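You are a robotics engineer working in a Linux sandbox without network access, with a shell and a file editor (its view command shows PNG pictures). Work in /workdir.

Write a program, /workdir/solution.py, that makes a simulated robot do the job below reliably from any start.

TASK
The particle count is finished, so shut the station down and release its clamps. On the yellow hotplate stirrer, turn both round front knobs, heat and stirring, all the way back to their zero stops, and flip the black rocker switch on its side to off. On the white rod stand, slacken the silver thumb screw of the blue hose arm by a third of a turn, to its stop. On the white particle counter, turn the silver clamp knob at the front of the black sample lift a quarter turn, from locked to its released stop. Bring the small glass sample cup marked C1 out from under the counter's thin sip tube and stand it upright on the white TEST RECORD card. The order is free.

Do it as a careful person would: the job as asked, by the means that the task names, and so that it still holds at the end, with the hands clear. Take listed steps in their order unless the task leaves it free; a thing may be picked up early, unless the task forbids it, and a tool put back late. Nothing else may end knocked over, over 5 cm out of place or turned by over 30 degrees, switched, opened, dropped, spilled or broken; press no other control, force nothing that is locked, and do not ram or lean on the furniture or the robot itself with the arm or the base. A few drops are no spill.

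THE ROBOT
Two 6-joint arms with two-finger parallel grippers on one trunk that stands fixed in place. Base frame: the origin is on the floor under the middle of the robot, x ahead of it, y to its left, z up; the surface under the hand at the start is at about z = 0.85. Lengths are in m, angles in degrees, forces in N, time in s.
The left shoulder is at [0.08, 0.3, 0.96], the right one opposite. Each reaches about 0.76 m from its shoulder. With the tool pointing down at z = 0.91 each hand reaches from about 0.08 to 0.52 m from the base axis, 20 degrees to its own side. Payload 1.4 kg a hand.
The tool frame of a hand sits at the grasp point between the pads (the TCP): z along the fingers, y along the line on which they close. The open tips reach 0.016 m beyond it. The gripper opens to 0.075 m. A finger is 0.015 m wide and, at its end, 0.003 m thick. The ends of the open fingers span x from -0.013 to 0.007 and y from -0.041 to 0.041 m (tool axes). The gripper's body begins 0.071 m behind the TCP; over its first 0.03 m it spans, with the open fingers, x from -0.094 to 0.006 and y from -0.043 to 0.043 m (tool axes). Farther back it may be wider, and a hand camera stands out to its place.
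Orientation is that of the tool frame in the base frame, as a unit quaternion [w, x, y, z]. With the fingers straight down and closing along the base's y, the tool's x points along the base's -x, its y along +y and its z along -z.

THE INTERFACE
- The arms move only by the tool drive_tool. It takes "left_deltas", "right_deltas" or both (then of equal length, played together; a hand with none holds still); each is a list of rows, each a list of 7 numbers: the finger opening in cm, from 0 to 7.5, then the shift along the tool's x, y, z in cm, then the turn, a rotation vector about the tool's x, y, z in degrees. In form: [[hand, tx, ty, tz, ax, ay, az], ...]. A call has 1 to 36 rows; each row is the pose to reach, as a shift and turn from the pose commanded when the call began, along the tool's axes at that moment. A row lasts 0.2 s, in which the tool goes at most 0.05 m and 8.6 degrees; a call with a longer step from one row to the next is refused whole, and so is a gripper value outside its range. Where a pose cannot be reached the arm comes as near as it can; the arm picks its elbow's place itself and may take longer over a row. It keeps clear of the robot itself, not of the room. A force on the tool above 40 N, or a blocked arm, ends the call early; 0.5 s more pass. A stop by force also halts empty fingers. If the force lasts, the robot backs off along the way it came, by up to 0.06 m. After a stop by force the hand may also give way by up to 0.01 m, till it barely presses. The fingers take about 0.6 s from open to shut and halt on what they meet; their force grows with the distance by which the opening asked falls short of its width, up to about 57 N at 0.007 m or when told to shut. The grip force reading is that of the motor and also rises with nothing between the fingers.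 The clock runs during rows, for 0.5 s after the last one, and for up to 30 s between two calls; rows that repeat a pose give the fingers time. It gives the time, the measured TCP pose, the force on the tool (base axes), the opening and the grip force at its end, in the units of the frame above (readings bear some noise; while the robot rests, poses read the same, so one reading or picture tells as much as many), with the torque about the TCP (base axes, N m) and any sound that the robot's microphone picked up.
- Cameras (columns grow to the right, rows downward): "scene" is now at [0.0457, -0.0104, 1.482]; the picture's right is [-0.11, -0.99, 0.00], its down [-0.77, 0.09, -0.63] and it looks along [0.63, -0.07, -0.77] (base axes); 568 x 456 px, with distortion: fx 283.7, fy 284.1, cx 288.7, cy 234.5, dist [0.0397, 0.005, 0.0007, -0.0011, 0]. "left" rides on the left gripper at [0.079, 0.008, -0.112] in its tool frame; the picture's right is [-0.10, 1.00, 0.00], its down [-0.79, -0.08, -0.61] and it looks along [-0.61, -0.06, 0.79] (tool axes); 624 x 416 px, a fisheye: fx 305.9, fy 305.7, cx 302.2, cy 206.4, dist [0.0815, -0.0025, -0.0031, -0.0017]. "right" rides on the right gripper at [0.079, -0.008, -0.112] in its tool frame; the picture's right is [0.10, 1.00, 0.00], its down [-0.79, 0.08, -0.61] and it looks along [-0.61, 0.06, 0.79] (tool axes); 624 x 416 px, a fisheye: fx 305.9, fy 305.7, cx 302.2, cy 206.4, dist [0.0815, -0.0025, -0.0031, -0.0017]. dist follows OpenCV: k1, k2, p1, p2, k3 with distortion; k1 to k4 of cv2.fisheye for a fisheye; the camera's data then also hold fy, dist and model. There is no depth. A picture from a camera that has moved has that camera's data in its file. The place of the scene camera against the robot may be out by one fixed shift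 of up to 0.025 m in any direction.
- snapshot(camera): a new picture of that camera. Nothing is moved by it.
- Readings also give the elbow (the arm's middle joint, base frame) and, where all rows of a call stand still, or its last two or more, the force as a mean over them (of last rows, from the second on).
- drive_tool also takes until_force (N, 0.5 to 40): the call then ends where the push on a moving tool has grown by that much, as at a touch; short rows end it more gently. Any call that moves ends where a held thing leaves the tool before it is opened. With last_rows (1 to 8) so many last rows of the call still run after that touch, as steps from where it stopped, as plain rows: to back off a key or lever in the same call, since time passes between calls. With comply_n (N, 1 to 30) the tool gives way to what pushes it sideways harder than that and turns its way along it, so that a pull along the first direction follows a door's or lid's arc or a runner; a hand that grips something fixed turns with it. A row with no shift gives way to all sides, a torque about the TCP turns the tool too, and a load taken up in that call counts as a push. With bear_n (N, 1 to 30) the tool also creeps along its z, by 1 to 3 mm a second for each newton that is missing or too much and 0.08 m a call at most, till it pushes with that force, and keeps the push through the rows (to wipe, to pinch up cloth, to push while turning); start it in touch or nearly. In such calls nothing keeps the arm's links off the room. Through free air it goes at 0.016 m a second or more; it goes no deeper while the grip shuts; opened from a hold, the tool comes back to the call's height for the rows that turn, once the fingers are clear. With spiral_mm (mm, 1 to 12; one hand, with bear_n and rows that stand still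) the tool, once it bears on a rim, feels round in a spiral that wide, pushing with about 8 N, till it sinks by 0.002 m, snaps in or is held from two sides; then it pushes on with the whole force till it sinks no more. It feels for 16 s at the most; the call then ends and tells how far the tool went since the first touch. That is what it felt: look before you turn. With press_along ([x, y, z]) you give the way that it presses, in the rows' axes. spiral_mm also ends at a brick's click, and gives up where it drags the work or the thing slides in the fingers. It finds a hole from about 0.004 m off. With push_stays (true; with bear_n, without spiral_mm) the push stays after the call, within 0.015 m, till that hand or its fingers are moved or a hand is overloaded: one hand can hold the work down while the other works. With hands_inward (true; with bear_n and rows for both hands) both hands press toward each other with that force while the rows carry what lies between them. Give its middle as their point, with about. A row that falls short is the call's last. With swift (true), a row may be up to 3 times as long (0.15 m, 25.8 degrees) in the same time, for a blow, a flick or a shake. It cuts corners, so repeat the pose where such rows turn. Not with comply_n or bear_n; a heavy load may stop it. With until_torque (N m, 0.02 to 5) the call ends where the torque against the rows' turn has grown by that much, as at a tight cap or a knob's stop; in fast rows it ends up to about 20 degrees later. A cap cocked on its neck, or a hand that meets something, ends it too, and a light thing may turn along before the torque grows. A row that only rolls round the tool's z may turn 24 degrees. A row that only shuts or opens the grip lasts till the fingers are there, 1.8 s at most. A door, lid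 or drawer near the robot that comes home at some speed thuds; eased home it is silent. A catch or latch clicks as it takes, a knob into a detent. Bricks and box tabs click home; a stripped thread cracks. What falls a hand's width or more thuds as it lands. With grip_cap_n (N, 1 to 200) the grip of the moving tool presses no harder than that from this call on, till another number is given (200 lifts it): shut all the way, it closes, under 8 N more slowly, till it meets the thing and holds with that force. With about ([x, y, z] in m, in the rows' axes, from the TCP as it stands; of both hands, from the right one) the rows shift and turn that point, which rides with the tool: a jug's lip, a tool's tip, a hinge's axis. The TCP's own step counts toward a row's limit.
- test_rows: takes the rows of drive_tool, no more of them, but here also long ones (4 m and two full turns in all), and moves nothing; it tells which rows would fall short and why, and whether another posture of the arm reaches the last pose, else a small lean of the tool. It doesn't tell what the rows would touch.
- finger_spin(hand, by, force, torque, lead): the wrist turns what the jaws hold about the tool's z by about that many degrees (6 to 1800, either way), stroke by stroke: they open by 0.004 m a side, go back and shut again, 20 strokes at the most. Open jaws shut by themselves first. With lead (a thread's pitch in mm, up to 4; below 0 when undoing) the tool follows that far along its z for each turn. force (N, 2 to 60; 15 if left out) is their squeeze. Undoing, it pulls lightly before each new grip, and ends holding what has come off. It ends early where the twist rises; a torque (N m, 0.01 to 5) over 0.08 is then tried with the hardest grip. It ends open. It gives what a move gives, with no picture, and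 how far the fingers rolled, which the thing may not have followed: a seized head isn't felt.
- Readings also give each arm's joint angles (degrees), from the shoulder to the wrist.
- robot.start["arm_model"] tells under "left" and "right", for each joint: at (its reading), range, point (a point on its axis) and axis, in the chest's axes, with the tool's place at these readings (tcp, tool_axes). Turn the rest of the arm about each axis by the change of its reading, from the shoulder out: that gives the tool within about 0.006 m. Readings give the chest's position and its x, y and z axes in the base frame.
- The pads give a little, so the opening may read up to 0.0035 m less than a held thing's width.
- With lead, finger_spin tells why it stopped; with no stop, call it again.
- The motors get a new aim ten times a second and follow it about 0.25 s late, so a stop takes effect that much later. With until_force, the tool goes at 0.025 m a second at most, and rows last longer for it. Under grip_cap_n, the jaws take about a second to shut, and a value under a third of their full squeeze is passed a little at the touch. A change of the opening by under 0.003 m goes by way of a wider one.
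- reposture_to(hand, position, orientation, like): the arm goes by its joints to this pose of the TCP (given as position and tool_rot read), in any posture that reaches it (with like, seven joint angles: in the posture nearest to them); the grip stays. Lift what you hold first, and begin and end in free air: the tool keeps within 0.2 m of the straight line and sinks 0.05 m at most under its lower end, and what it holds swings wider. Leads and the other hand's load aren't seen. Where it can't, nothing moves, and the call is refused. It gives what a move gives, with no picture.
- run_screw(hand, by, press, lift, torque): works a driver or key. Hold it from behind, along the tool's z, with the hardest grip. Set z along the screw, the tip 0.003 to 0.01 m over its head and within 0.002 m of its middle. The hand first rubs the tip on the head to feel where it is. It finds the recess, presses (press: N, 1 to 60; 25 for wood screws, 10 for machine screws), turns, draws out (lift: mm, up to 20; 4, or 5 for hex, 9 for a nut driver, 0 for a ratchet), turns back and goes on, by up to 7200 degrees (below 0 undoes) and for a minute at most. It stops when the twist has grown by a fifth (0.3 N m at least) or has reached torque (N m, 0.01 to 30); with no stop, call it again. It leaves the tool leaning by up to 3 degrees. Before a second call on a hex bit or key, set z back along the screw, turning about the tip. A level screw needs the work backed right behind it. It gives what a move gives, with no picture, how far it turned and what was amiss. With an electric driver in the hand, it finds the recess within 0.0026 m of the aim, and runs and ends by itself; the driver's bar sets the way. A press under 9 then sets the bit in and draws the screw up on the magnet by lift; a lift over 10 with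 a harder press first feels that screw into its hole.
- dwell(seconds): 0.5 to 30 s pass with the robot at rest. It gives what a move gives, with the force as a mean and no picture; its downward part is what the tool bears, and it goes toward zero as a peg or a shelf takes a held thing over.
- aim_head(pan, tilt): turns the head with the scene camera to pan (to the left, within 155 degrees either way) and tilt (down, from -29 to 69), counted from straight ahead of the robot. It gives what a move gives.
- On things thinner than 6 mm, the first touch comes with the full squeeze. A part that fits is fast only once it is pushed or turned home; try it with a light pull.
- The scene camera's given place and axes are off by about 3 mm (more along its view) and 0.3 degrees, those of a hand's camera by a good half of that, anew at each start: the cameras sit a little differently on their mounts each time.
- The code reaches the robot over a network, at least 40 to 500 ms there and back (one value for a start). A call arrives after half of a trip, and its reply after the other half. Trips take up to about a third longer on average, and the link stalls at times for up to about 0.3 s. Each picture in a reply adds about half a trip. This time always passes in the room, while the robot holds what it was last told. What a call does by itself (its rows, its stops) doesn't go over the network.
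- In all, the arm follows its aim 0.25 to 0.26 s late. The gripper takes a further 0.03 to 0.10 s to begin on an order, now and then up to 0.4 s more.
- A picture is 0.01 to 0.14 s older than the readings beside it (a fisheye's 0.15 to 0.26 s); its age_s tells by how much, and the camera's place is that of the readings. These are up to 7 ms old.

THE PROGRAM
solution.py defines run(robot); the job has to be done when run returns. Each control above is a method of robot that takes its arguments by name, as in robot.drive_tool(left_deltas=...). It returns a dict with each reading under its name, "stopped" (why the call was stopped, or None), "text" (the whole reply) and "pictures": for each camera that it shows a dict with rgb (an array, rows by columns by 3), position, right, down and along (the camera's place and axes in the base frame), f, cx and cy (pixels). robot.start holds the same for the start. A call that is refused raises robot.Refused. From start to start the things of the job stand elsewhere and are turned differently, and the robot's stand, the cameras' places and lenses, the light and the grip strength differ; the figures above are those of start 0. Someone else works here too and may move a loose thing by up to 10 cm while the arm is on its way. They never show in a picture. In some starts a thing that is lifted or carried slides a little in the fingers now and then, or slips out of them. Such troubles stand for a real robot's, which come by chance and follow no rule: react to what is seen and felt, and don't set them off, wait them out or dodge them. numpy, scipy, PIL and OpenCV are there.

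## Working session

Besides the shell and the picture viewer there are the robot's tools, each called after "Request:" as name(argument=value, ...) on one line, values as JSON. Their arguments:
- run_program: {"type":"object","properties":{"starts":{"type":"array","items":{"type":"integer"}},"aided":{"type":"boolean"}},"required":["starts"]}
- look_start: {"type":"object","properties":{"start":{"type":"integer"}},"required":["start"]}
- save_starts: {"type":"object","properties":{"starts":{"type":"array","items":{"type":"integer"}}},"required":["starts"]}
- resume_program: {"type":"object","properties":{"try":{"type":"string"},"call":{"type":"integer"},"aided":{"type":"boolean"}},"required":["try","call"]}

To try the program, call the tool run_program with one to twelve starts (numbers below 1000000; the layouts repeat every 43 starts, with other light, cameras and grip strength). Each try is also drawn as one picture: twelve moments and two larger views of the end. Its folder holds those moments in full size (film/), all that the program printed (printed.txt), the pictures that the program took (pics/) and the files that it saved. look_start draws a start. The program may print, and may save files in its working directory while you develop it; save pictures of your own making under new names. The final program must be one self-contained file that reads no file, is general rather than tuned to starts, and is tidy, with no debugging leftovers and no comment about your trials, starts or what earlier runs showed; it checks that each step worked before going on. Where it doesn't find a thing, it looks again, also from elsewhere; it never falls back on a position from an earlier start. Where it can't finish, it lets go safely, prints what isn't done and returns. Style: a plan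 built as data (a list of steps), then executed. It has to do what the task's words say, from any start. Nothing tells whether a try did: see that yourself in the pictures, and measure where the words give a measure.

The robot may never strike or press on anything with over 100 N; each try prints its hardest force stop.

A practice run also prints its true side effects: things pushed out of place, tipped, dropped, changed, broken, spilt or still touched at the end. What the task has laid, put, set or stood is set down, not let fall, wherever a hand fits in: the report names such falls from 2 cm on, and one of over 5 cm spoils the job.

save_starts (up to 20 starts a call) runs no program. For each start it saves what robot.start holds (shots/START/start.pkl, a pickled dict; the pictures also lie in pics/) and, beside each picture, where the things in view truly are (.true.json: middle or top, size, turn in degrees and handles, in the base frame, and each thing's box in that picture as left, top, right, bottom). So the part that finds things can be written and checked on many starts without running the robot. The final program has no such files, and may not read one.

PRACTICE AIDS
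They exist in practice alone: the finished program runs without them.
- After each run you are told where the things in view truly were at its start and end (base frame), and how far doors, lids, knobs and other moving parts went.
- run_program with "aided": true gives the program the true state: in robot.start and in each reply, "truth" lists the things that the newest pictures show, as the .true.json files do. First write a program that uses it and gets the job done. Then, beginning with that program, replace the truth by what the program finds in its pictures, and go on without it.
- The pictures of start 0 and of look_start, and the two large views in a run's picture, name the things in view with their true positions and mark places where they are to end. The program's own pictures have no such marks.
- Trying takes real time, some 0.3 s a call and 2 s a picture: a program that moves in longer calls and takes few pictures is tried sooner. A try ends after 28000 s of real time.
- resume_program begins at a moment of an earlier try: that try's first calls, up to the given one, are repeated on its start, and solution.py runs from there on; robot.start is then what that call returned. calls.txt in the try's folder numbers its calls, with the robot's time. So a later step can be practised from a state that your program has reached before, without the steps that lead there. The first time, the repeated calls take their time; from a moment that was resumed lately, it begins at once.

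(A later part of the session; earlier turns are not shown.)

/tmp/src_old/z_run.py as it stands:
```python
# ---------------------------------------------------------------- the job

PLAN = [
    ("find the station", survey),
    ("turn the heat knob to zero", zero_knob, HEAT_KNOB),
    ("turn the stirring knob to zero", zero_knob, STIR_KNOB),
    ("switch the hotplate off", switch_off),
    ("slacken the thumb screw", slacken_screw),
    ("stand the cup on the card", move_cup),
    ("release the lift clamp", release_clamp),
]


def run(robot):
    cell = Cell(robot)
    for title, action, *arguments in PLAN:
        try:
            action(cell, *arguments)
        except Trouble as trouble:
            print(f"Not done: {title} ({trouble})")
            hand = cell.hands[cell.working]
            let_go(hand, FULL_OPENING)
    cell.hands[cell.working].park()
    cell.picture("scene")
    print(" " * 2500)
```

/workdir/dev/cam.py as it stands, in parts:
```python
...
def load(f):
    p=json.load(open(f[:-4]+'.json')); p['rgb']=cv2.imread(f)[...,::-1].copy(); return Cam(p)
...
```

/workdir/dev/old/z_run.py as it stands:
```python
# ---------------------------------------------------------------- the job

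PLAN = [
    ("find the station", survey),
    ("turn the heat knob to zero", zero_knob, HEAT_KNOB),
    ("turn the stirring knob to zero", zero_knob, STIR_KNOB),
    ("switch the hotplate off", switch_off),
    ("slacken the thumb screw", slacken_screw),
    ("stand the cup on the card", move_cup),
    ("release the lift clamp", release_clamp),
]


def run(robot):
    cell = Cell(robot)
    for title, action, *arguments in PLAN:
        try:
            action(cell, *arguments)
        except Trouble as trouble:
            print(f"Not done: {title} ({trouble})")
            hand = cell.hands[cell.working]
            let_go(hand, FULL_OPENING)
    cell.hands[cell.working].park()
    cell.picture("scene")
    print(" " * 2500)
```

```bash
cd /workdir && cat > dev/cu.py <<'E'
import pickle,numpy as np,sys
for run in sys.argv[1:]:
    L=pickle.load(open(run+'/log.pkl','rb')); print(run); on=False
    for e in L:
        if e['kind']!='drive_tool' or 'haul_cup' not in e['where'] or 'reach' in e['where']: continue
        o=e['out']; side='right' if 'right_deltas' in e['kw'] else 'left'; T={t['name']:t for t in o.get('truth') or []}
        c,k=T.get('sample cup'),T.get('test record card')
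        print(e['n'],e['where'][-28:],'%.1f'%o['time'],'tcp',np.round(o[side+'_position'],3),'op %.1f gf %.0f'%(1000*o[side+'_opening'],o[side+'_grasp_force']),'cup',c and (c['centre'],c.get('tilt'),c.get('foot_top_z')),'card',k and k['centre'], o['stopped'] or '')
E
python dev/cu.py runs/033_start1014 | cut -c1-200; python dev/sm.py runs/033_start1014 | cut -c1-900
```

```text
runs/033_start1014
173 move_cup>haul_cup>squeeze 301.3 tcp [ 0.656 -0.29   0.903] op 56.1 gf 12 cup ([0.66, -0.289, 0.892], 0, [0.874, 0.91]) card [0.519, -0.04, 0.851] 
174 l_cup>carry_cup>settle>glide 302.3 tcp [ 0.656 -0.289  0.905] op 56.1 gf 12 cup ([0.66, -0.289, 0.893], 0, [0.875, 0.911]) card [0.519, -0.04, 0.851] 
175 l_cup>carry_cup>settle>glide 304.3 tcp [ 0.586 -0.29   0.904] op 56.1 gf 11 cup ([0.59, -0.291, 0.892], 0, [0.874, 0.91]) card [0.519, -0.04, 0.851] 
176 ul_cup>carry_cup>settle>trim 305.3 tcp [ 0.586 -0.29   0.904] op 56.1 gf 11 cup ([0.59, -0.291, 0.892], 0, [0.874, 0.911]) card [0.519, -0.04, 0.851] 
177 l_cup>carry_cup>settle>glide 310.5 tcp [ 0.512 -0.036  0.905] op 54.7 gf 15 cup ([0.52, -0.042, 0.869], 2, [0.85, 0.888]) card [0.49, 0.043, 0.851] 
180 p>lower_until_it_rests>glide 319.2 tcp [ 0.514 -0.035  0.905] op 54.7 gf 15 cup ([0.522, -0.04, 0.869], 2, [0.85, 0.888]) card [0.49, 0.044, 0.851] 
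181 p>lower_until_it_rests>glide 320.2 tcp [ 0.514 -0.034  0.904] op 54.7 gf 15 cup ([0.522, -0.039, 0.869], 1, [0.85, 0.887]) card [0.49, 0.045, 0.851] 
182 p>lower_until_it_rests>glide 321.2 tcp [ 0.516 -0.033  0.904] op 54.7 gf 15 cup ([0.524, -0.038, 0.868], 1, [0.85, 0.887]) card [0.489, 0.045, 0.851] 
183 ve_cup>haul_cup>let_go>relax 322.6 tcp [ 0.516 -0.035  0.905] op 54.7 gf 15 cup ([0.523, -0.039, 0.868], 1, [0.85, 0.887]) card [0.489, 0.045, 0.851] 
184 move_cup>haul_cup>let_go 324.0 tcp [ 0.516 -0.035  0.905] op 74.7 gf 0 cup ([0.523, -0.039, 0.868], 0, [0.85, 0.886]) card [0.489, 0.045, 0.851] 
185 move_cup>haul_cup>let_go 325.8 tcp [ 0.464 -0.033  0.952] op 74.7 gf 0 cup ([0.523, -0.039, 0.868], 0, [0.85, 0.886]) card [0.489, 0.045, 0.851] 
200 move_cup>haul_cup>squeeze 350.3 tcp [ 0.518 -0.035  0.881] op 56.0 gf 11 cup ([0.523, -0.039, 0.868], 0, [0.85, 0.886]) card [0.489, 0.045, 0.851] 
201 l_cup>carry_cup>settle>glide 351.6 tcp [ 0.515 -0.037  0.902] op 56.0 gf 11 cup ([0.52, -0.04, 0.888], 1, [0.869, 0.906]) card [0.489, 0.045, 0.851] 
202 ul_cup>carry_cup>settle>trim 352.6 tcp [ 0.518 -0.036  0.906] op 56.0 gf 11 cup ([0.522, -0.039, 0.893], 0, [0.874, 0.911]) card [0.489, 0.045, 0.851] 
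203 l_cup>carry_cup>settle>glide 354.9 tcp [0.484 0.049 0.907] op 56.0 gf 11 cup ([0.491, 0.045, 0.893], 0, [0.875, 0.911]) card [0.489, 0.045, 0.851] 
206 p>lower_until_it_rests>glide 357.9 tcp [0.484 0.049 0.905] op 56.0 gf 11 cup ([0.491, 0.045, 0.89], 0, [0.872, 0.909]) card [0.489, 0.045, 0.851] 
207 p>lower_until_it_rests>glide 358.9 tcp [0.484 0.049 0.9  ] op 56.0 gf 11 cup ([0.49, 0.045, 0.886], 0, [0.867, 0.904]) card [0.489, 0.045, 0.851] 
208 p>lower_until_it_rests>glide 359.9 tcp [0.483 0.049 0.898] op 56.0 gf 12 cup ([0.49, 0.045, 0.883], 0, [0.865, 0.901]) card [0.489, 0.045, 0.851] 
209 p>lower_until_it_rests>glide 360.9 tcp [0.483 0.049 0.896] op 56.0 gf 11 cup ([0.49, 0.045, 0.881], 0, [0.863, 0.9]) card [0.489, 0.045, 0.851] 
210 p>lower_until_it_rests>glide 361.9 tcp [0.483 0.048 0.892] op 56.0 gf 11 cup ([0.489, 0.045, 0.878], 0, [0.859, 0.896]) card [0.489, 0.045, 0.851] 
211 p>lower_until_it_rests>glide 362.9 tcp [0.483 0.048 0.889] op 56.0 gf 11 cup ([0.489, 0.045, 0.874], 0, [0.856, 0.893]) card [0.489, 0.045, 0.851] 
212 p>lower_until_it_rests>glide 363.9 tcp [0.484 0.049 0.886] op 56.0 gf 11 cup ([0.49, 0.045, 0.871], 0, [0.853, 0.89]) card [0.489, 0.045, 0.851] 
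213 p>lower_until_it_rests>glide 364.9 tcp [0.484 0.05  0.885] op 56.0 gf 11 cup ([0.491, 0.046, 0.87], 0, [0.852, 0.889]) card [0.49, 0.046, 0.851] 
214 ve_cup>haul_cup>let_go>relax 366.2 tcp [0.485 0.049 0.885] op 56.0 gf 11 cup ([0.491, 0.046, 0.87], 1, [0.852, 0.889]) card [0.49, 0.046, 0.851] 
215 move_cup>haul_cup>let_go 367.6 tcp [0.486 0.049 0.885] op 75.2 gf 0 cup ([0.491, 0.046, 0.87], 0, [0.852, 0.888]) card [0.49, 0.046, 0.851] 
216 move_cup>haul_cup>let_go 369.4 tcp [0.444 0.025 0.938] op 75.2 gf 0 cup ([0.491, 0.046, 0.87], 0, [0.852, 0.888]) card [0.49, 0.046, 0.851] 
== runs/033_start1014 switch [(12, 13.0), (54, 9.2), (55, 8.5), (60, -13.0)]
   9:ptr 121.3; 22: heat 135.1 F; 25:ptr -1.0; 28:ptr 135.6; 42: stirring 148.8 F; 45:ptr 1.3; [48 hotplate BAD 0.26] 56:tap T(8.4); 62:tap T(-13.0); 71:tap T(-13.0); 77:tap T(-13.0); 81:lit F; 121: thumb screw 64.9 F; 137: thumb screw 69.2 F; 154: thumb screw 23.1 T; [163 card BAD 0.09] 163:on F [271.2 78.4 23.2]; 163:haul r card; [179 card BAD 0.23] [179 card BAD 0.23] [191 card BAD 0.22] 191:on F [91.4 4. -1.4]; 191:haul r card; 222:on T [-0.9 -0.7 0.1]; 235: clamp 85.4 F; 238:star 86.4; 251: clamp 23.5 T; 254:star 90.2; 260:on T [ 0.4 -0.1 -0.2];
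   worst settle lags [(4.6, 35), (4.5, 63), (4.0, 49)] trims [3, 1, 1, 1]
```

```bash
cd /workdir && python - <<'E'
import pickle,glob,numpy as np
for f in sorted(glob.glob('runs/0[123][0-9]_*/log.pkl')):
    if int(f[5:8])<18: continue
    L=pickle.load(open(f,'rb')); out=[]; w=None; rel0=None
    for e in L:
        if e['kind']!='drive_tool' or 'haul_cup' not in e.get('where',''): continue
        o=e['out']; side='right' if 'right_deltas' in e['kw'] else 'left'; T={t['name']:t for t in o.get('truth') or []}
        rel=o[side+'_position'][2]-T['sample cup']['centre'][2] if 'sample cup' in T else np.nan
        if e['where'].endswith('squeeze') and 'carry' not in e['where']: w=o[side+'_opening']; rel0=rel; out.append([0,0])
        elif 'carry_cup' in e['where'] and out:
            out[-1][0]=max(out[-1][0],abs(o[side+'_opening']-w)*1000); out[-1][1]=np.fmax(out[-1][1],(rel-rel0)*1000)
    if out and np.max(out,0)[0]>0.25 or out and np.max(out,0)[1]>2.5: print(f[5:-8],np.round(out,1).tolist())
E
grep -n "def plan_way" -A 28 src/f_plans.py | head -5
```

```text
018_start134 [[0.2, 14.0], [0.3, 1.3]]
022_start174 [[0.0, 3.0]]
028_start231 [[0.0, 5.0]]
028_start239 [[0.0, 1.2], [0.0, 3.8]]
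028_start246 [[0.0, 2.8]]
029_start274 [[0.0, 1.6], [0.0, 3.4]]
029_start275 [[0.0, 0.8], [0.0, 2.9]]
030_start275 [[0.0, 0.9], [0.0, 3.1]]
031_start1009 [[0.3, 0.0]]
032_start346 [[54.9, 66.2], [0.0, 1.4]]
032_start347 [[56.1, 65.5], [0.0, 0.7]]
032_start349 [[55.2, 68.0], [0.0, 1.7]]
033_start1014 [[1.4, 24.5], [0.0, 1.2]]
033_start1022 [[0.4, 0.6]]
192:def plan_way(cell, hand, cup, grasp, goal):
193-    """Cost and cup poses of a low, upright carry to `goal`; no poses where there is no way."""
194-    arm, solids, counter = hand.arm, cell.solids(without="cup"), cell.pose("counter")
195-    way, end = [shift(0, 0, LIFT_OFF) @ cup], shift(goal - cup[:3, 3]) @ cup
196-    if on_platform(cell, end):
```

```bash
cd /workdir && ls src dev runs | head -150 && cat src/f_plans.py
```

```text
dev:
aid_vision.py
aid_wrap.py
ba.py
c1.py
c2.py
cam.py
cmd_.py
ct.pkl
ct_T.pkl
cu.py
ds.py
e1.py
e2.py
e3.py
f1.py
f10.py
f11.py
f12.py
f2.py
f3.py
f4.py
f5.py
f6.py
f7.py
f8.py
f9.py
feas.py
fin.py
fr.py
fr2.py
fr3.py
fr4.py
fric.py
g1.py
g2.py
g3.py
g4.py
g5.py
hp.pkl
hp_T.pkl
keep_solution.py
kp.py
lg.sh
lib0.py
lint.py
lp.py
m_ct.py
m_hp.py
m_st.py
mk.sh
mkaid.sh
mont.py
old
p1.py
p2.py
p3.py
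p4.py
p5.py
pba.py
pk.py
pk2.py
plantest.py
pt.py
seg.sh
sm.py
spy.py
st.pkl
st_T.pkl
summ.py
sw.py
t1.py
t10.py
t11.py
t12.py
t13.py
t2.py
t3.py
t4.py
t5.py
t6.py
t7.py
t8.py
t9.py
tp.py
tr.py
v.py
x1.py
x2.py
x3.py
x4.py
x5.py
x6.py

runs:
003_start4
005_start4
006_start4
007_start4
008_start0
009_start1
009_start10
009_start29
009_start34
010_start86
011_start48
011_start57
011_start87
011_start96
012_start87
012_start96
013_start96
014_start96
015_start96
016_start96
017_start96
018_start107
018_start120
018_start130
018_start134
019_start107
019_start130
019_start134
019_start72
020_start107
021_start107
022_start173
022_start174
022_start179
022_start186
022_start199
022_start206
023_start173
024_start199
025_start173
026_start199
027_start173
028_start216
028_start220
028_start223
028_start224
028_start231
028_start237
028_start239
028_start246
029_start259
029_start261
029_start266
029_start274
029_start275
# ---------------------------------------------------------------- choosing grasps

FINGER_GAP = 0.011
BRUSH = 0.002
NEAR, FAR = 0.03, 0.08


def strain(q):
    """The cost of postures near a joint limit, or so stretched that the tool is hard to place."""
    room = joint_room(q)
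    cost = 0.6 * np.maximum(12 - room, 0) + 0.03 * np.maximum(55 - q[..., 2], 0) ** 2
    return np.where(room > 0, cost, np.inf)


def tightness(gap, least=0.0):
    """The cost of passing a solid so closely."""
    return np.where(gap > least, 3000 * np.maximum(0.007 - gap, 0), np.inf)


def rate(arm, stages, opening, solids):
    """For moves given by their tool poses at some stages: the worst strain and the least clearance."""
    strains, gaps = np.zeros(len(stages[0])), np.full(len(stages[0]), AMPLE_GAP)
    for poses in stages:
        alive = np.flatnonzero(np.isfinite(strains) & (gaps > -2 * BRUSH))
        if len(alive):
            q = arm.joints(poses[alive])
            strains[alive] = np.maximum(strains[alive], strain(q))
            q, alive = q[np.isfinite(strains[alive])], alive[np.isfinite(strains[alive])]
        if len(alive):
            gaps[alive] = np.minimum(gaps[alive], arm.clearance(q, opening, solids))
    return strains, gaps


def cost_of(arm, stages, opening, solids, least_gap=0.0):
    strains, gaps = rate(arm, stages, opening, solids)
    return strains + tightness(gaps, least_gap)


def way_in(poses):
    """The stages of a straight way in along the fingers."""
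    return [drawn_back(poses, back) for back in (0, NEAR / 2, NEAR, FAR)]


@dataclass
class Stroke:
    """One grip on a dial: the tool's pose in the dial's frame, and how far it can turn."""
    hand: Hand
    grasp: np.ndarray
    degrees: float


def plan_stroke(cell, hands, dial, wanted, sink):
    """The best grip for turning a dial anticlockwise by up to `wanted` degrees and then
    lowering it by `sink`."""
    rolls = np.arange(180, -180, -5)
    grips = [(lean, tilt, short) for lean in dial.leans
             for tilt, short in ((0, 0.007), (0, 0.0105), (7, 0.009), (-7, 0.009))]
    solids = cell.solids(without=dial.name)
    best, best_cost = None, np.inf
    for hand, (lean, tilt, short) in product(hands, grips):
        style = 0.25 * abs(lean) + abs(tilt) + 1500 * (short - 0.007) + 2 * (hand is not cell.working)
        if style > best_cost:
            continue
        grasps = turn(Z, rolls) @ turn(Y, lean) @ turn(X, tilt) @ shift(0, 0, -short)
        poses = cell.pose(dial.device) @ dial.frame @ grasps
        turning = cost_of(hand.arm, [poses], dial.width, solids)
        if np.isinf(turning).all():
            continue
        entering = leaving = cost_of(hand.arm, way_in(poses), dial.width + 2 * FINGER_GAP, solids)
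        if sink:
            leaving = np.maximum(entering, cost_of(hand.arm, way_in(shift(0, 0, -sink) @ poses), 0, []))
        for count in range(int(np.ceil(wanted / 5)), 1, -1):
            costs = np.max([np.roll(turning, -k) for k in range(count + 1)], axis=0)
            costs += np.maximum(entering, np.roll(leaving, -count)) + style + 0.02 * np.abs(rolls - 2.5 * count)
            if 5 * count < wanted:
                costs += 15 + 0.45 * (wanted - 5 * count)
            first = np.argmin(costs)
            if costs[first] < best_cost:
                best, best_cost = Stroke(hand, grasps[first], min(5 * count, wanted)), costs[first]
    if best is None:
        raise Trouble(f"the {dial.name} is out of reach")
    return best


PRESS_GAP = 0.014
SWITCH_STANDOFF = np.array([-0.055, 0.04, 0.025])


@dataclass
class Press:
    """The tool's pose on the hotplate with the shut fingertips on the switch."""
    hand: Hand
    touch: np.ndarray


def swing(arm, hotplate, distance):
    """The turn of the whole arm about its base that takes the fingers so far out from the switch.
    Unlike a straight move, it keeps their height."""
    lever = np.cross(Z, carry(hotplate, SWITCH_BUTTON) - arm.base[:3, 3]) @ hotplate[:3, 1]
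    return arm.base @ turn(Z, np.degrees(distance / lever)) @ inverse(arm.base)


def finger_corners(section):
    """The corners of a section of the shut fingers."""
    z, back, front, thickness = FINGER[section]
    return np.array(list(product((back, front), (-thickness, thickness), [z])))


def plan_press(cell, hands):
    """The best pose for the press. The fingers must slant enough to leave the rocker's
    front half room to come out."""
    pitch, yaw, roll = grid(np.arange(10, 46, 2.5), np.arange(-50, -12, 2.5), np.arange(-100, 21, 20))
    turns = aim(pitch, yaw, roll)
    tip, flank = ((carry(turns, finger_corners(section)) @ ROCKER_FACING).min(1) for section in (0, 3))
    slant = np.degrees(np.arcsin((flank - tip) / (FINGER[0][0] - FINGER[3][0]) / 1.25))
    inward = unit((-ROCKER_FACING @ turns[:, :3, :3])[:, :2])
    contact = np.c_[np.clip(0.009 * inward, *finger_corners(0)[[0, -1], :2]), np.full(len(turns), TIP_Z)]
    touches = (shift(SWITCH_BUTTON) @ turns @ shift(-contact))[slant > -5]
    style = (0.4 * np.maximum(10 - slant, 0) ** 2 + 0.2 * np.abs(slant - 13)
             + 0.05 * np.hypot(pitch - 25, roll + 100))[slant > -5]
    pose, choices = cell.pose("hotplate"), []
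    for hand in hands:
        stages = [T @ touches for T in (shift(-0.012 * Z) @ pose, swing(hand.arm, pose, PRESS_GAP) @ pose,
                                        pose @ shift(SWITCH_STANDOFF))]
        strains, gaps = rate(hand.arm, stages, 0, cell.solids())
        costs = style + strains + tightness(gaps + 0.004, 0.004)
        choices.append((costs.min(), Press(hand, touches[np.argmin(costs)])))
    cost, press = min(choices, key=lambda choice: choice[0])
    if np.isinf(cost):
        raise Trouble("the switch is out of reach")
    return press


LIFT_OFF = 0.002
# The cup goes low, but high enough to clear the card even if it slides down in the fingers.
CARRY_HEIGHT = PLATFORM_Z + LIFT_OFF
PLATFORM_FRONT = np.array([-0.03, 0.099])


@dataclass
class Haul:
    """A move of the cup: the tool's pose on the cup, and where the cup is to stand."""
    hand: Hand
    grasp: np.ndarray
    opening: float
    goal: np.ndarray
    to_card: bool


def on_platform(cell, cup):
    """Whether the cup stands on the lift's platform, or hangs over it."""
    foot = np.r_[cup[:2, 3], BENCH_Z + PLATFORM_Z / 2]
    return PLATFORM.placed(cell.pose("counter")).distance(foot) < 0


def card_middle(cell):
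    return cell.pose("card")[:3, 3] + CARD_THICKNESS * Z


def plan_haul(cell, hands):
    """The best way to take the cup to the card, or first to a spot where it is easier to grip."""
    pitch, yaw, short, height = grid([22, 26, 30, 34, 38, 42, 48, 56, 68], np.arange(-78, 79, 6),
                                     [0.002, 0.007, 0.011], [0.024, 0.02])
    grasps = turn(Z, yaw) @ shift(-short[:, None] * X + height[:, None] * Z) @ aim(pitch)
    style = 0.15 * np.abs(pitch - 48) + 40000 * short ** 2 + 250 * (0.024 - height)
    counter, cup, card = cell.pose("counter"), cell.pose("cup"), card_middle(cell)
    choices = []
    for hand, opening in product(hands, (FULL_OPENING, 0.069, 0.064)):
        costs = (cost_of(hand.arm, way_in(cup @ grasps), opening, cell.solids(without="cup"), -BRUSH)
                 + style + 100 * (FULL_OPENING - opening) + tightness(opening / 2 - CUP_RADIUS) / 2
                 + 0.05 * np.abs(hand.arm.joints(cup @ grasps)[:, 4]))
        choices += [(costs[k], hand, grasps[k], opening) for k in np.flatnonzero(np.isfinite(costs))]
    choices = sorted(choices, key=lambda choice: choice[0])[:150]
    goals = [(0, card)]
    front = carry(counter, [*PLATFORM_FRONT, PLATFORM_Z])
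    if on_platform(cell, cup) and np.linalg.norm(front - cup[:3, 3]) > 0.015:
        goals.append((10, front))
    goals += [(40 + 40 * part, np.r_[(card + part * (cup[:3, 3] - card))[:2], BENCH_Z]) for part in (0.25, 0.5)]
    best, best_cost = None, np.inf
    for detour, goal in goals:
        for cost, hand, grasp, opening in choices:
            if cost + detour > best_cost:
                break
            extra, _ = plan_way(cell, hand, cup, grasp, goal)
            if cost + detour + extra < best_cost:
                best, best_cost = Haul(hand, grasp, opening, goal, goal is card), cost + detour + extra
    if best is None:
        raise Trouble("the cup cannot be taken to the card")
    return best


def plan_way(cell, hand, cup, grasp, goal):
    """Cost and cup poses of a low, upright carry to `goal`; no poses where there is no way."""
    arm, solids, counter = hand.arm, cell.solids(without="cup"), cell.pose("counter")
    way, end = [shift(0, 0, LIFT_OFF) @ cup], shift(goal - cup[:3, 3]) @ cup
    if on_platform(cell, end):
        way += [shift(0, 0, LIFT_OFF) @ end, end]
        return (0.0, way) if way_is_clear(arm, way, grasp, solids) else (np.inf, [])
    if on_platform(cell, cup):
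        out = carry(inverse(counter), cup[:3, 3])[0] + 0.05 + CUP_RADIUS + 0.014
        way.append(shift(-out * counter[:3, 0]) @ way[0])
    else:
        way = [shift(0, 0, BENCH_Z + CARRY_HEIGHT - cup[2, 3]) @ cup]
    twists = np.arange(-120, 121, 10)
    ends = end @ turn(Z, twists)
    costs = 0.05 * np.abs(twists) + cost_of(
        arm, [ends @ grasp, drawn_back(ends @ grasp, 0.06)], FULL_OPENING, solids)
    for k in [k for k in np.argsort(costs)[:3] if np.isfinite(costs[k])]:
        above = shift(0, 0, BENCH_Z + CARRY_HEIGHT - goal[2]) @ ends[k]
        if way_is_clear(arm, way + [above], grasp, solids):
            return costs[k], way + [above, ends[k]]
    return np.inf, []


def way_is_clear(arm, way, grasp, solids):
    cups = np.concatenate([between(a, b, 0.015) for a, b in zip(way, way[1:])])
    if np.isinf(cost_of(arm, [cups @ grasp], 2 * CUP_RADIUS, solids, -2 * BRUSH)).any():
        return False
    skin = carry(cups, np.r_[ring(CUP_RADIUS, 0.005)[::10], ring(CUP_RADIUS, 0.03)[::10]])
    return all(solid.distance(skin).min() > 0 for solid in solids)


def plan_views(cell, hand, pose, sight):
    """Tool poses from which the hand camera sees a thing well, each with its cost."""
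    pitch, yaw, roll, back = grid(
        sight.pitch + np.array([0, 12, -12, 24, -24]), np.arange(-60, 61, 15),
        [0, 25, -25], sight.back + np.array([0, 0.04, 0.08, -0.03]))
    poses = pose @ shift(sight.point) @ aim(pitch, yaw, roll) @ shift(-back[:, None] * Z)
    strains, gap = rate(hand.arm, [poses], FULL_OPENING, cell.solids())
    wanted_gap = 0.04 if hand.has_seen else 0.065
    costs = (0.5 * np.abs(pitch - sight.pitch) + 0.35 * np.abs(yaw) + 0.3 * np.abs(roll) + strains
             + 200 * np.abs(back - sight.back) + 1500 * np.maximum(wanted_gap - gap, 0))
    views = []
    for k in np.argsort(costs):
        if len(views) < 4 and np.isfinite(costs[k]) and gap[k] > 0.65 * wanted_gap and all(
                np.linalg.norm(rotvec(inverse(T) @ poses[k])) > 20 for _, T in views):
            views.append((costs[k], poses[k]))
    return views
```

```bash
cd /workdir && cat src/h_steps.py src/z_run.py
```

```text
# ---------------------------------------------------------------- finding the devices

def survey(cell):
    """Get the arms out of the way and find the three devices with the head camera."""
    belief = cell.belief
    for hand in cell.hands:
        rise = BENCH_Z + 0.115 - hand.pose[2, 3]
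        if rise > 0:
            hand.glide(shift(0, 0, rise) @ hand.aim, step=0.025)
    for picture in cell.overviews():
        for name in [name for name in LANDMARKS if name not in belief.origin]:
            if any(belief.search(picture, name, guesses, standing(0.012, 4))
                   for guesses in landmark_guesses(picture, name)):
                belief.blur(belief.part[name], standing(0.007, 1.2))
        missing = [name for name in LANDMARKS if name not in belief.origin]
        if not missing:
            return
    raise Trouble(f"not found: {', '.join(missing)}")


def reach(cell, hand, name, offset, opening):
    """Bring the open hand to `offset` on a thing, which is measured twice more on the way in."""
    planned = cell.pose(name) @ offset
    planned_strain = strain(hand.arm.joints(planned))

    def measured():
        cell.measure(hand, name)
        target = cell.pose(name) @ offset
        if (np.linalg.norm(target[:3, 3] - planned[:3, 3]) > 0.012
                or strain(hand.arm.joints(target)) > planned_strain + 8):
            raise Trouble(f"the {name} is not where it was")
        return target

    hand.grip = opening
    hand.go_to(drawn_back(planned, FAR))
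    hand.settle(drawn_back(measured(), NEAR), tolerance=0.004)
    target = measured()
    hand.settle(drawn_back(target, 0.7 * NEAR), tolerance=0.002)
    hand.settle(target, step=0.008)


# ---------------------------------------------------------------- turning dials

MOST_STROKES = 6
OVERTURN, LONGEST_STROKE = 15.0, 150.0
STOP_LAG = 1.3


def turn_dial(cell, dial, wanted, sink=0.0):
    """Grip a dial and turn it anticlockwise, then lower it if it is to sink.

    Returns how far the fingers turned and whether they felt a stop.
    """
    stroke = cell.prepared(dial.device, plan_stroke, dial, np.clip(wanted, 25, LONGEST_STROKE), sink)
    hand, opening = stroke.hand, dial.width + 2 * FINGER_GAP
    reach(cell, hand, dial.device, dial.frame @ stroke.grasp, opening)
    axis = cell.pose(dial.device) @ dial.frame
    held = inverse(hand.pose) @ axis
    try:
        hand.squeeze(dial.squeeze)
        if not hand.holds(dial.width):
            raise Trouble(f"the fingers missed the {dial.name}")
        start = hand.pose
        angles = np.minimum(np.arange(5, stroke.degrees + 10, 5), stroke.degrees)
        poses = axis @ turn(Z, -angles) @ inverse(axis) @ hand.aim
        hand.move(hand.arm.joints(poses))
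        turned = -rotvec(hand.pose @ inverse(start)) @ axis[:3, 2]
        if sink:
            hand.lower_until_it_rests(axis[2, 3] - sink + hand.pose[2, 3] - (hand.pose @ held)[2, 3])
        return turned, stroke.degrees - turned > STOP_LAG
    finally:
        if sink:
            cell.belief.lower(dial.device, axis[2, 3] - (hand.pose @ held)[2, 3], sink / 3)
        hand.let_go(opening)


def zero_knob(cell, dial):
    def pointer(picture):
        return pointer_angle(picture, cell.pose("hotplate"), dial)

    left = cell.inspect("hotplate", pointer)
    for _ in range(MOST_STROKES):
        turned, at_stop = turn_dial(cell, dial, left + OVERTURN)
        driven_home = at_stop or turned > left + OVERTURN / 2
        left = cell.inspect("hotplate", pointer)
        if driven_home and left < 5:
            return
    raise Trouble(f"it still stands at {left:.0f} degrees")


def slacken_screw(cell):
    """Turn the thumb screw to its stop. The hose arm is loose then, and is let down gently."""
    for _ in range(MOST_STROKES):
        still_up = cell.pose("stand")[2, 3] > BENCH_Z - HOSE_ARM_DROP / 2
        turned, at_stop = turn_dial(cell, THUMB_SCREW, THUMB_SCREW.travel + OVERTURN - cell.screw_turned,
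                                    sink=HOSE_ARM_DROP * still_up)
        cell.screw_turned += turned
        cell.inspect("stand")
        if cell.screw_turned > THUMB_SCREW.travel + (-8 if at_stop else 2 * OVERTURN):
            return
    raise Trouble("its stop is not reached")


def release_clamp(cell):
    belief, travel = cell.belief, CLAMP_KNOB.travel

    def lobes(picture):
        angle = star_angle(picture, cell.pose("counter"), belief.star_turned)
        return angle - 72 * (angle > travel + 8)

    for _ in range(MOST_STROKES):
        turned, at_stop = turn_dial(cell, CLAMP_KNOB, travel + OVERTURN - belief.star_turned)
        driven_home = at_stop or belief.star_turned + turned > travel + OVERTURN / 2
        belief.star_turned = min(belief.star_turned + turned, travel)
        belief.star_turned = cell.inspect("counter", lobes)
        if driven_home and belief.star_turned > travel - 4:
            return
    raise Trouble(f"it stands at {belief.star_turned:.0f} degrees")


# ---------------------------------------------------------------- the switch

# Only a short stretch of the rocker tips it right over, so its rear half is tapped at several
# places, from front to back. The push (in the hotplate's axes) goes inward and to the rear.
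TAPS = np.array([-0.008, -0.0045, -0.001, 0.002])
TAP_FORCE = np.array([3.5, -4.5, 0.0])


def tap(hand, hotplate, touch):
    """Swing in to `touch`, push there and swing out; tells whether the fingertips kept their height."""
    hand.settle(swing(hand.arm, hotplate, PRESS_GAP) @ touch, step=0.008)
    hand.relax()
    outside = hand.target[0]
    try:
        hand.swing_to(hand.arm.joints(swing(hand.arm, hotplate, -PRESS_GAP) @ hand.aim)[0], step=0.3)
        return abs(hand.push(hotplate[:3, :3] @ TAP_FORCE)[2, 3] - touch[2, 3]) < 0.005
    finally:
        hand.swing_to(outside, step=0.6)


def press_switch(cell, taps):
    """Press the rocker with the shut fingertips; a tap that slips off is given again."""
    press = cell.prepared("hotplate", plan_press)
    hand = press.hand

    def place(offset):
        return cell.pose("hotplate") @ shift(offset) @ press.touch

    hand.grip = 0.0
    hand.go_to(place(SWITCH_STANDOFF))
    cell.belief.observe(cell.picture(hand), "hotplate")
    try:
        hand.settle(place(0.4 * SWITCH_STANDOFF + PRESS_GAP * Y), tolerance=0.004)
        for along in taps:
            if not tap(hand, cell.pose("hotplate"), place(along * X)):
                tap(hand, cell.pose("hotplate"), place(along * X))
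    finally:
        hand.glide(place(SWITCH_STANDOFF))


def switch_off(cell):
    for farther in (0, 0.004):
        press_switch(cell, TAPS + farther)
        if not cell.inspect("hotplate", lambda picture: displays_lit(picture, cell.pose("hotplate"))):
            return
    raise Trouble("the displays are still lit")


# ---------------------------------------------------------------- the cup

CUP_SQUEEZE = 14
MOST_HAULS = 6
# Places in front of the devices, in the counter's frame, about which the card is looked for.
CARD_SPOTS = [(-0.14, 0.28), (-0.14, 0.14), (-0.14, 0.42), (-0.14, 0.0), (-0.1, 0.56)]


def find_card(cell):
    """Measure the card where it was last, or else look for it along the bench."""
    if "card" in cell.belief.origin:
        with suppress(Trouble):
            return cell.inspect("card")
    for x, y in CARD_SPOTS:
        cell.belief.put("card", cell.pose("counter") @ shift(x, y, 0), CARD_SPREAD)
        with suppress(Trouble):
            return cell.inspect("card")
    del cell.belief.origin["card"]
    raise Trouble("the card is not found")


def find_cup(cell):
    """Measure the cup where it was last, on the lift's platform, or wherever the head sees it."""
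    def cup_nearby(picture):
        if not cell.makes_out(picture, "cup"):
            raise Trouble("the cup is not in view")

    if "cup" in cell.belief.origin:
        with suppress(Trouble):
            return cell.inspect("cup")
    with suppress(Trouble):
        return cell.inspect("counter", cup_nearby)
    for picture in cell.overviews():
        spots = cell.cup_spots(carry(cell.pose("counter"), (-0.1, 0.2, 0)), 0.3)
        if cell.belief.search(picture, "cup", spots, CUP_SPREAD):
            with suppress(Trouble):
                return cell.inspect("cup")
    raise Trouble("the cup is not found")


def carry_cup(cell, hand, grasp, goal):
    """Carry the held cup until it hangs just over `goal`; returns its pose when set down there."""
    _, way = plan_way(cell, hand, hand.pose @ inverse(grasp), grasp, goal)
    if not way:
        raise Trouble("there is no clear way for the cup")
    for pose in way[:-1]:
        hand.settle(pose @ grasp, step=0.012, tolerance=0.002)
        if not hand.holds(2 * CUP_RADIUS):
            raise Trouble("the cup has left the fingers")
    return way[-1]


def haul_cup(cell, haul):
    """Grip the cup, carry it low to its goal and set it down by feel."""
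    hand = haul.hand
    reach(cell, hand, "cup", haul.grasp, haul.opening)
    grasp = inverse(cell.pose("cup")) @ hand.pose
    try:
        hand.squeeze(CUP_SQUEEZE)
        if not hand.holds(2 * CUP_RADIUS):
            raise Trouble("the fingers missed the cup")
        carry_cup(cell, hand, grasp, haul.goal)
        if haul.to_card and cell.makes_out(cell.picture(hand), "card"):
            if np.linalg.norm(card_middle(cell) - haul.goal) > 0.003:
                carry_cup(cell, hand, grasp, card_middle(cell))
    finally:
        with suppress(Trouble):
            if hand.holds(2 * CUP_RADIUS):
                hand.lower_until_it_rests(haul.goal[2] + hand.pose[2, 3] - (hand.pose @ inverse(grasp))[2, 3])
        cup = hand.pose @ inverse(grasp)
        level = PLATFORM_Z if on_platform(cell, cup) else 0
        cell.belief.put("cup", on_bench(*cup[:2, 3], heading(cell.pose("counter"))) @ shift(0, 0, level),
                        CUP_SPREAD)
        hand.let_go(haul.opening)


def cup_is_on_card(cell):
    cup = cell.pose("cup")
    offset = carry(inverse(cell.pose("card")), cup[:3, 3])[:2]
    return (np.abs(offset) < CARD_HALF - CUP_RADIUS + 0.002).all()


def move_cup(cell):
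    reason = "it is not on the card"
    for hauls in range(MOST_HAULS + 1):
        find_cup(cell)
        find_card(cell)
        if cup_is_on_card(cell):
            return
        if hauls < MOST_HAULS:
            try:
                haul_cup(cell, cell.prepared("counter", plan_haul))
            except Trouble as trouble:
                reason = trouble
    raise Trouble(reason)


def clear_hands(cell):
    for hand in cell.hands:
        hand.grip = FULL_OPENING
        hand.park()


# ---------------------------------------------------------------- the job

@dataclass
class Step:
    """One part of the job. The rest is given up if a vital one fails."""
    title: str
    action: callable
    arguments: tuple = ()
    vital: bool = False


PLAN = [
    Step("find the devices", survey, vital=True),
    Step("turn the heat knob to zero", zero_knob, (HEAT_KNOB,)),
    Step("turn the stirring knob to zero", zero_knob, (STIR_KNOB,)),
    Step("switch the hotplate off", switch_off),
    Step("slacken the thumb screw", slacken_screw),
    Step("stand the cup on the card", move_cup),
    Step("release the lift clamp", release_clamp),
    Step("see that the cup still stands on the card", move_cup),
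    Step("clear the hands", clear_hands),
]
TRIES = 6


def attempt(cell, step):
    """Carry out a step, trying again after trouble; tells whether it is done."""
    for _ in range(TRIES):
        try:
            step.action(cell, *step.arguments)
            return True
        except (Trouble, np.linalg.LinAlgError) as trouble:
            reason = trouble
    print(f"Not done: {step.title} ({reason})")
    return False


def run(robot):
    cell = Cell(robot)
    for index, step in enumerate(PLAN):
        if not attempt(cell, step) and step.vital:
            print("Not begun: " + "; ".join(later.title for later in PLAN[index + 1:]))
            return
```

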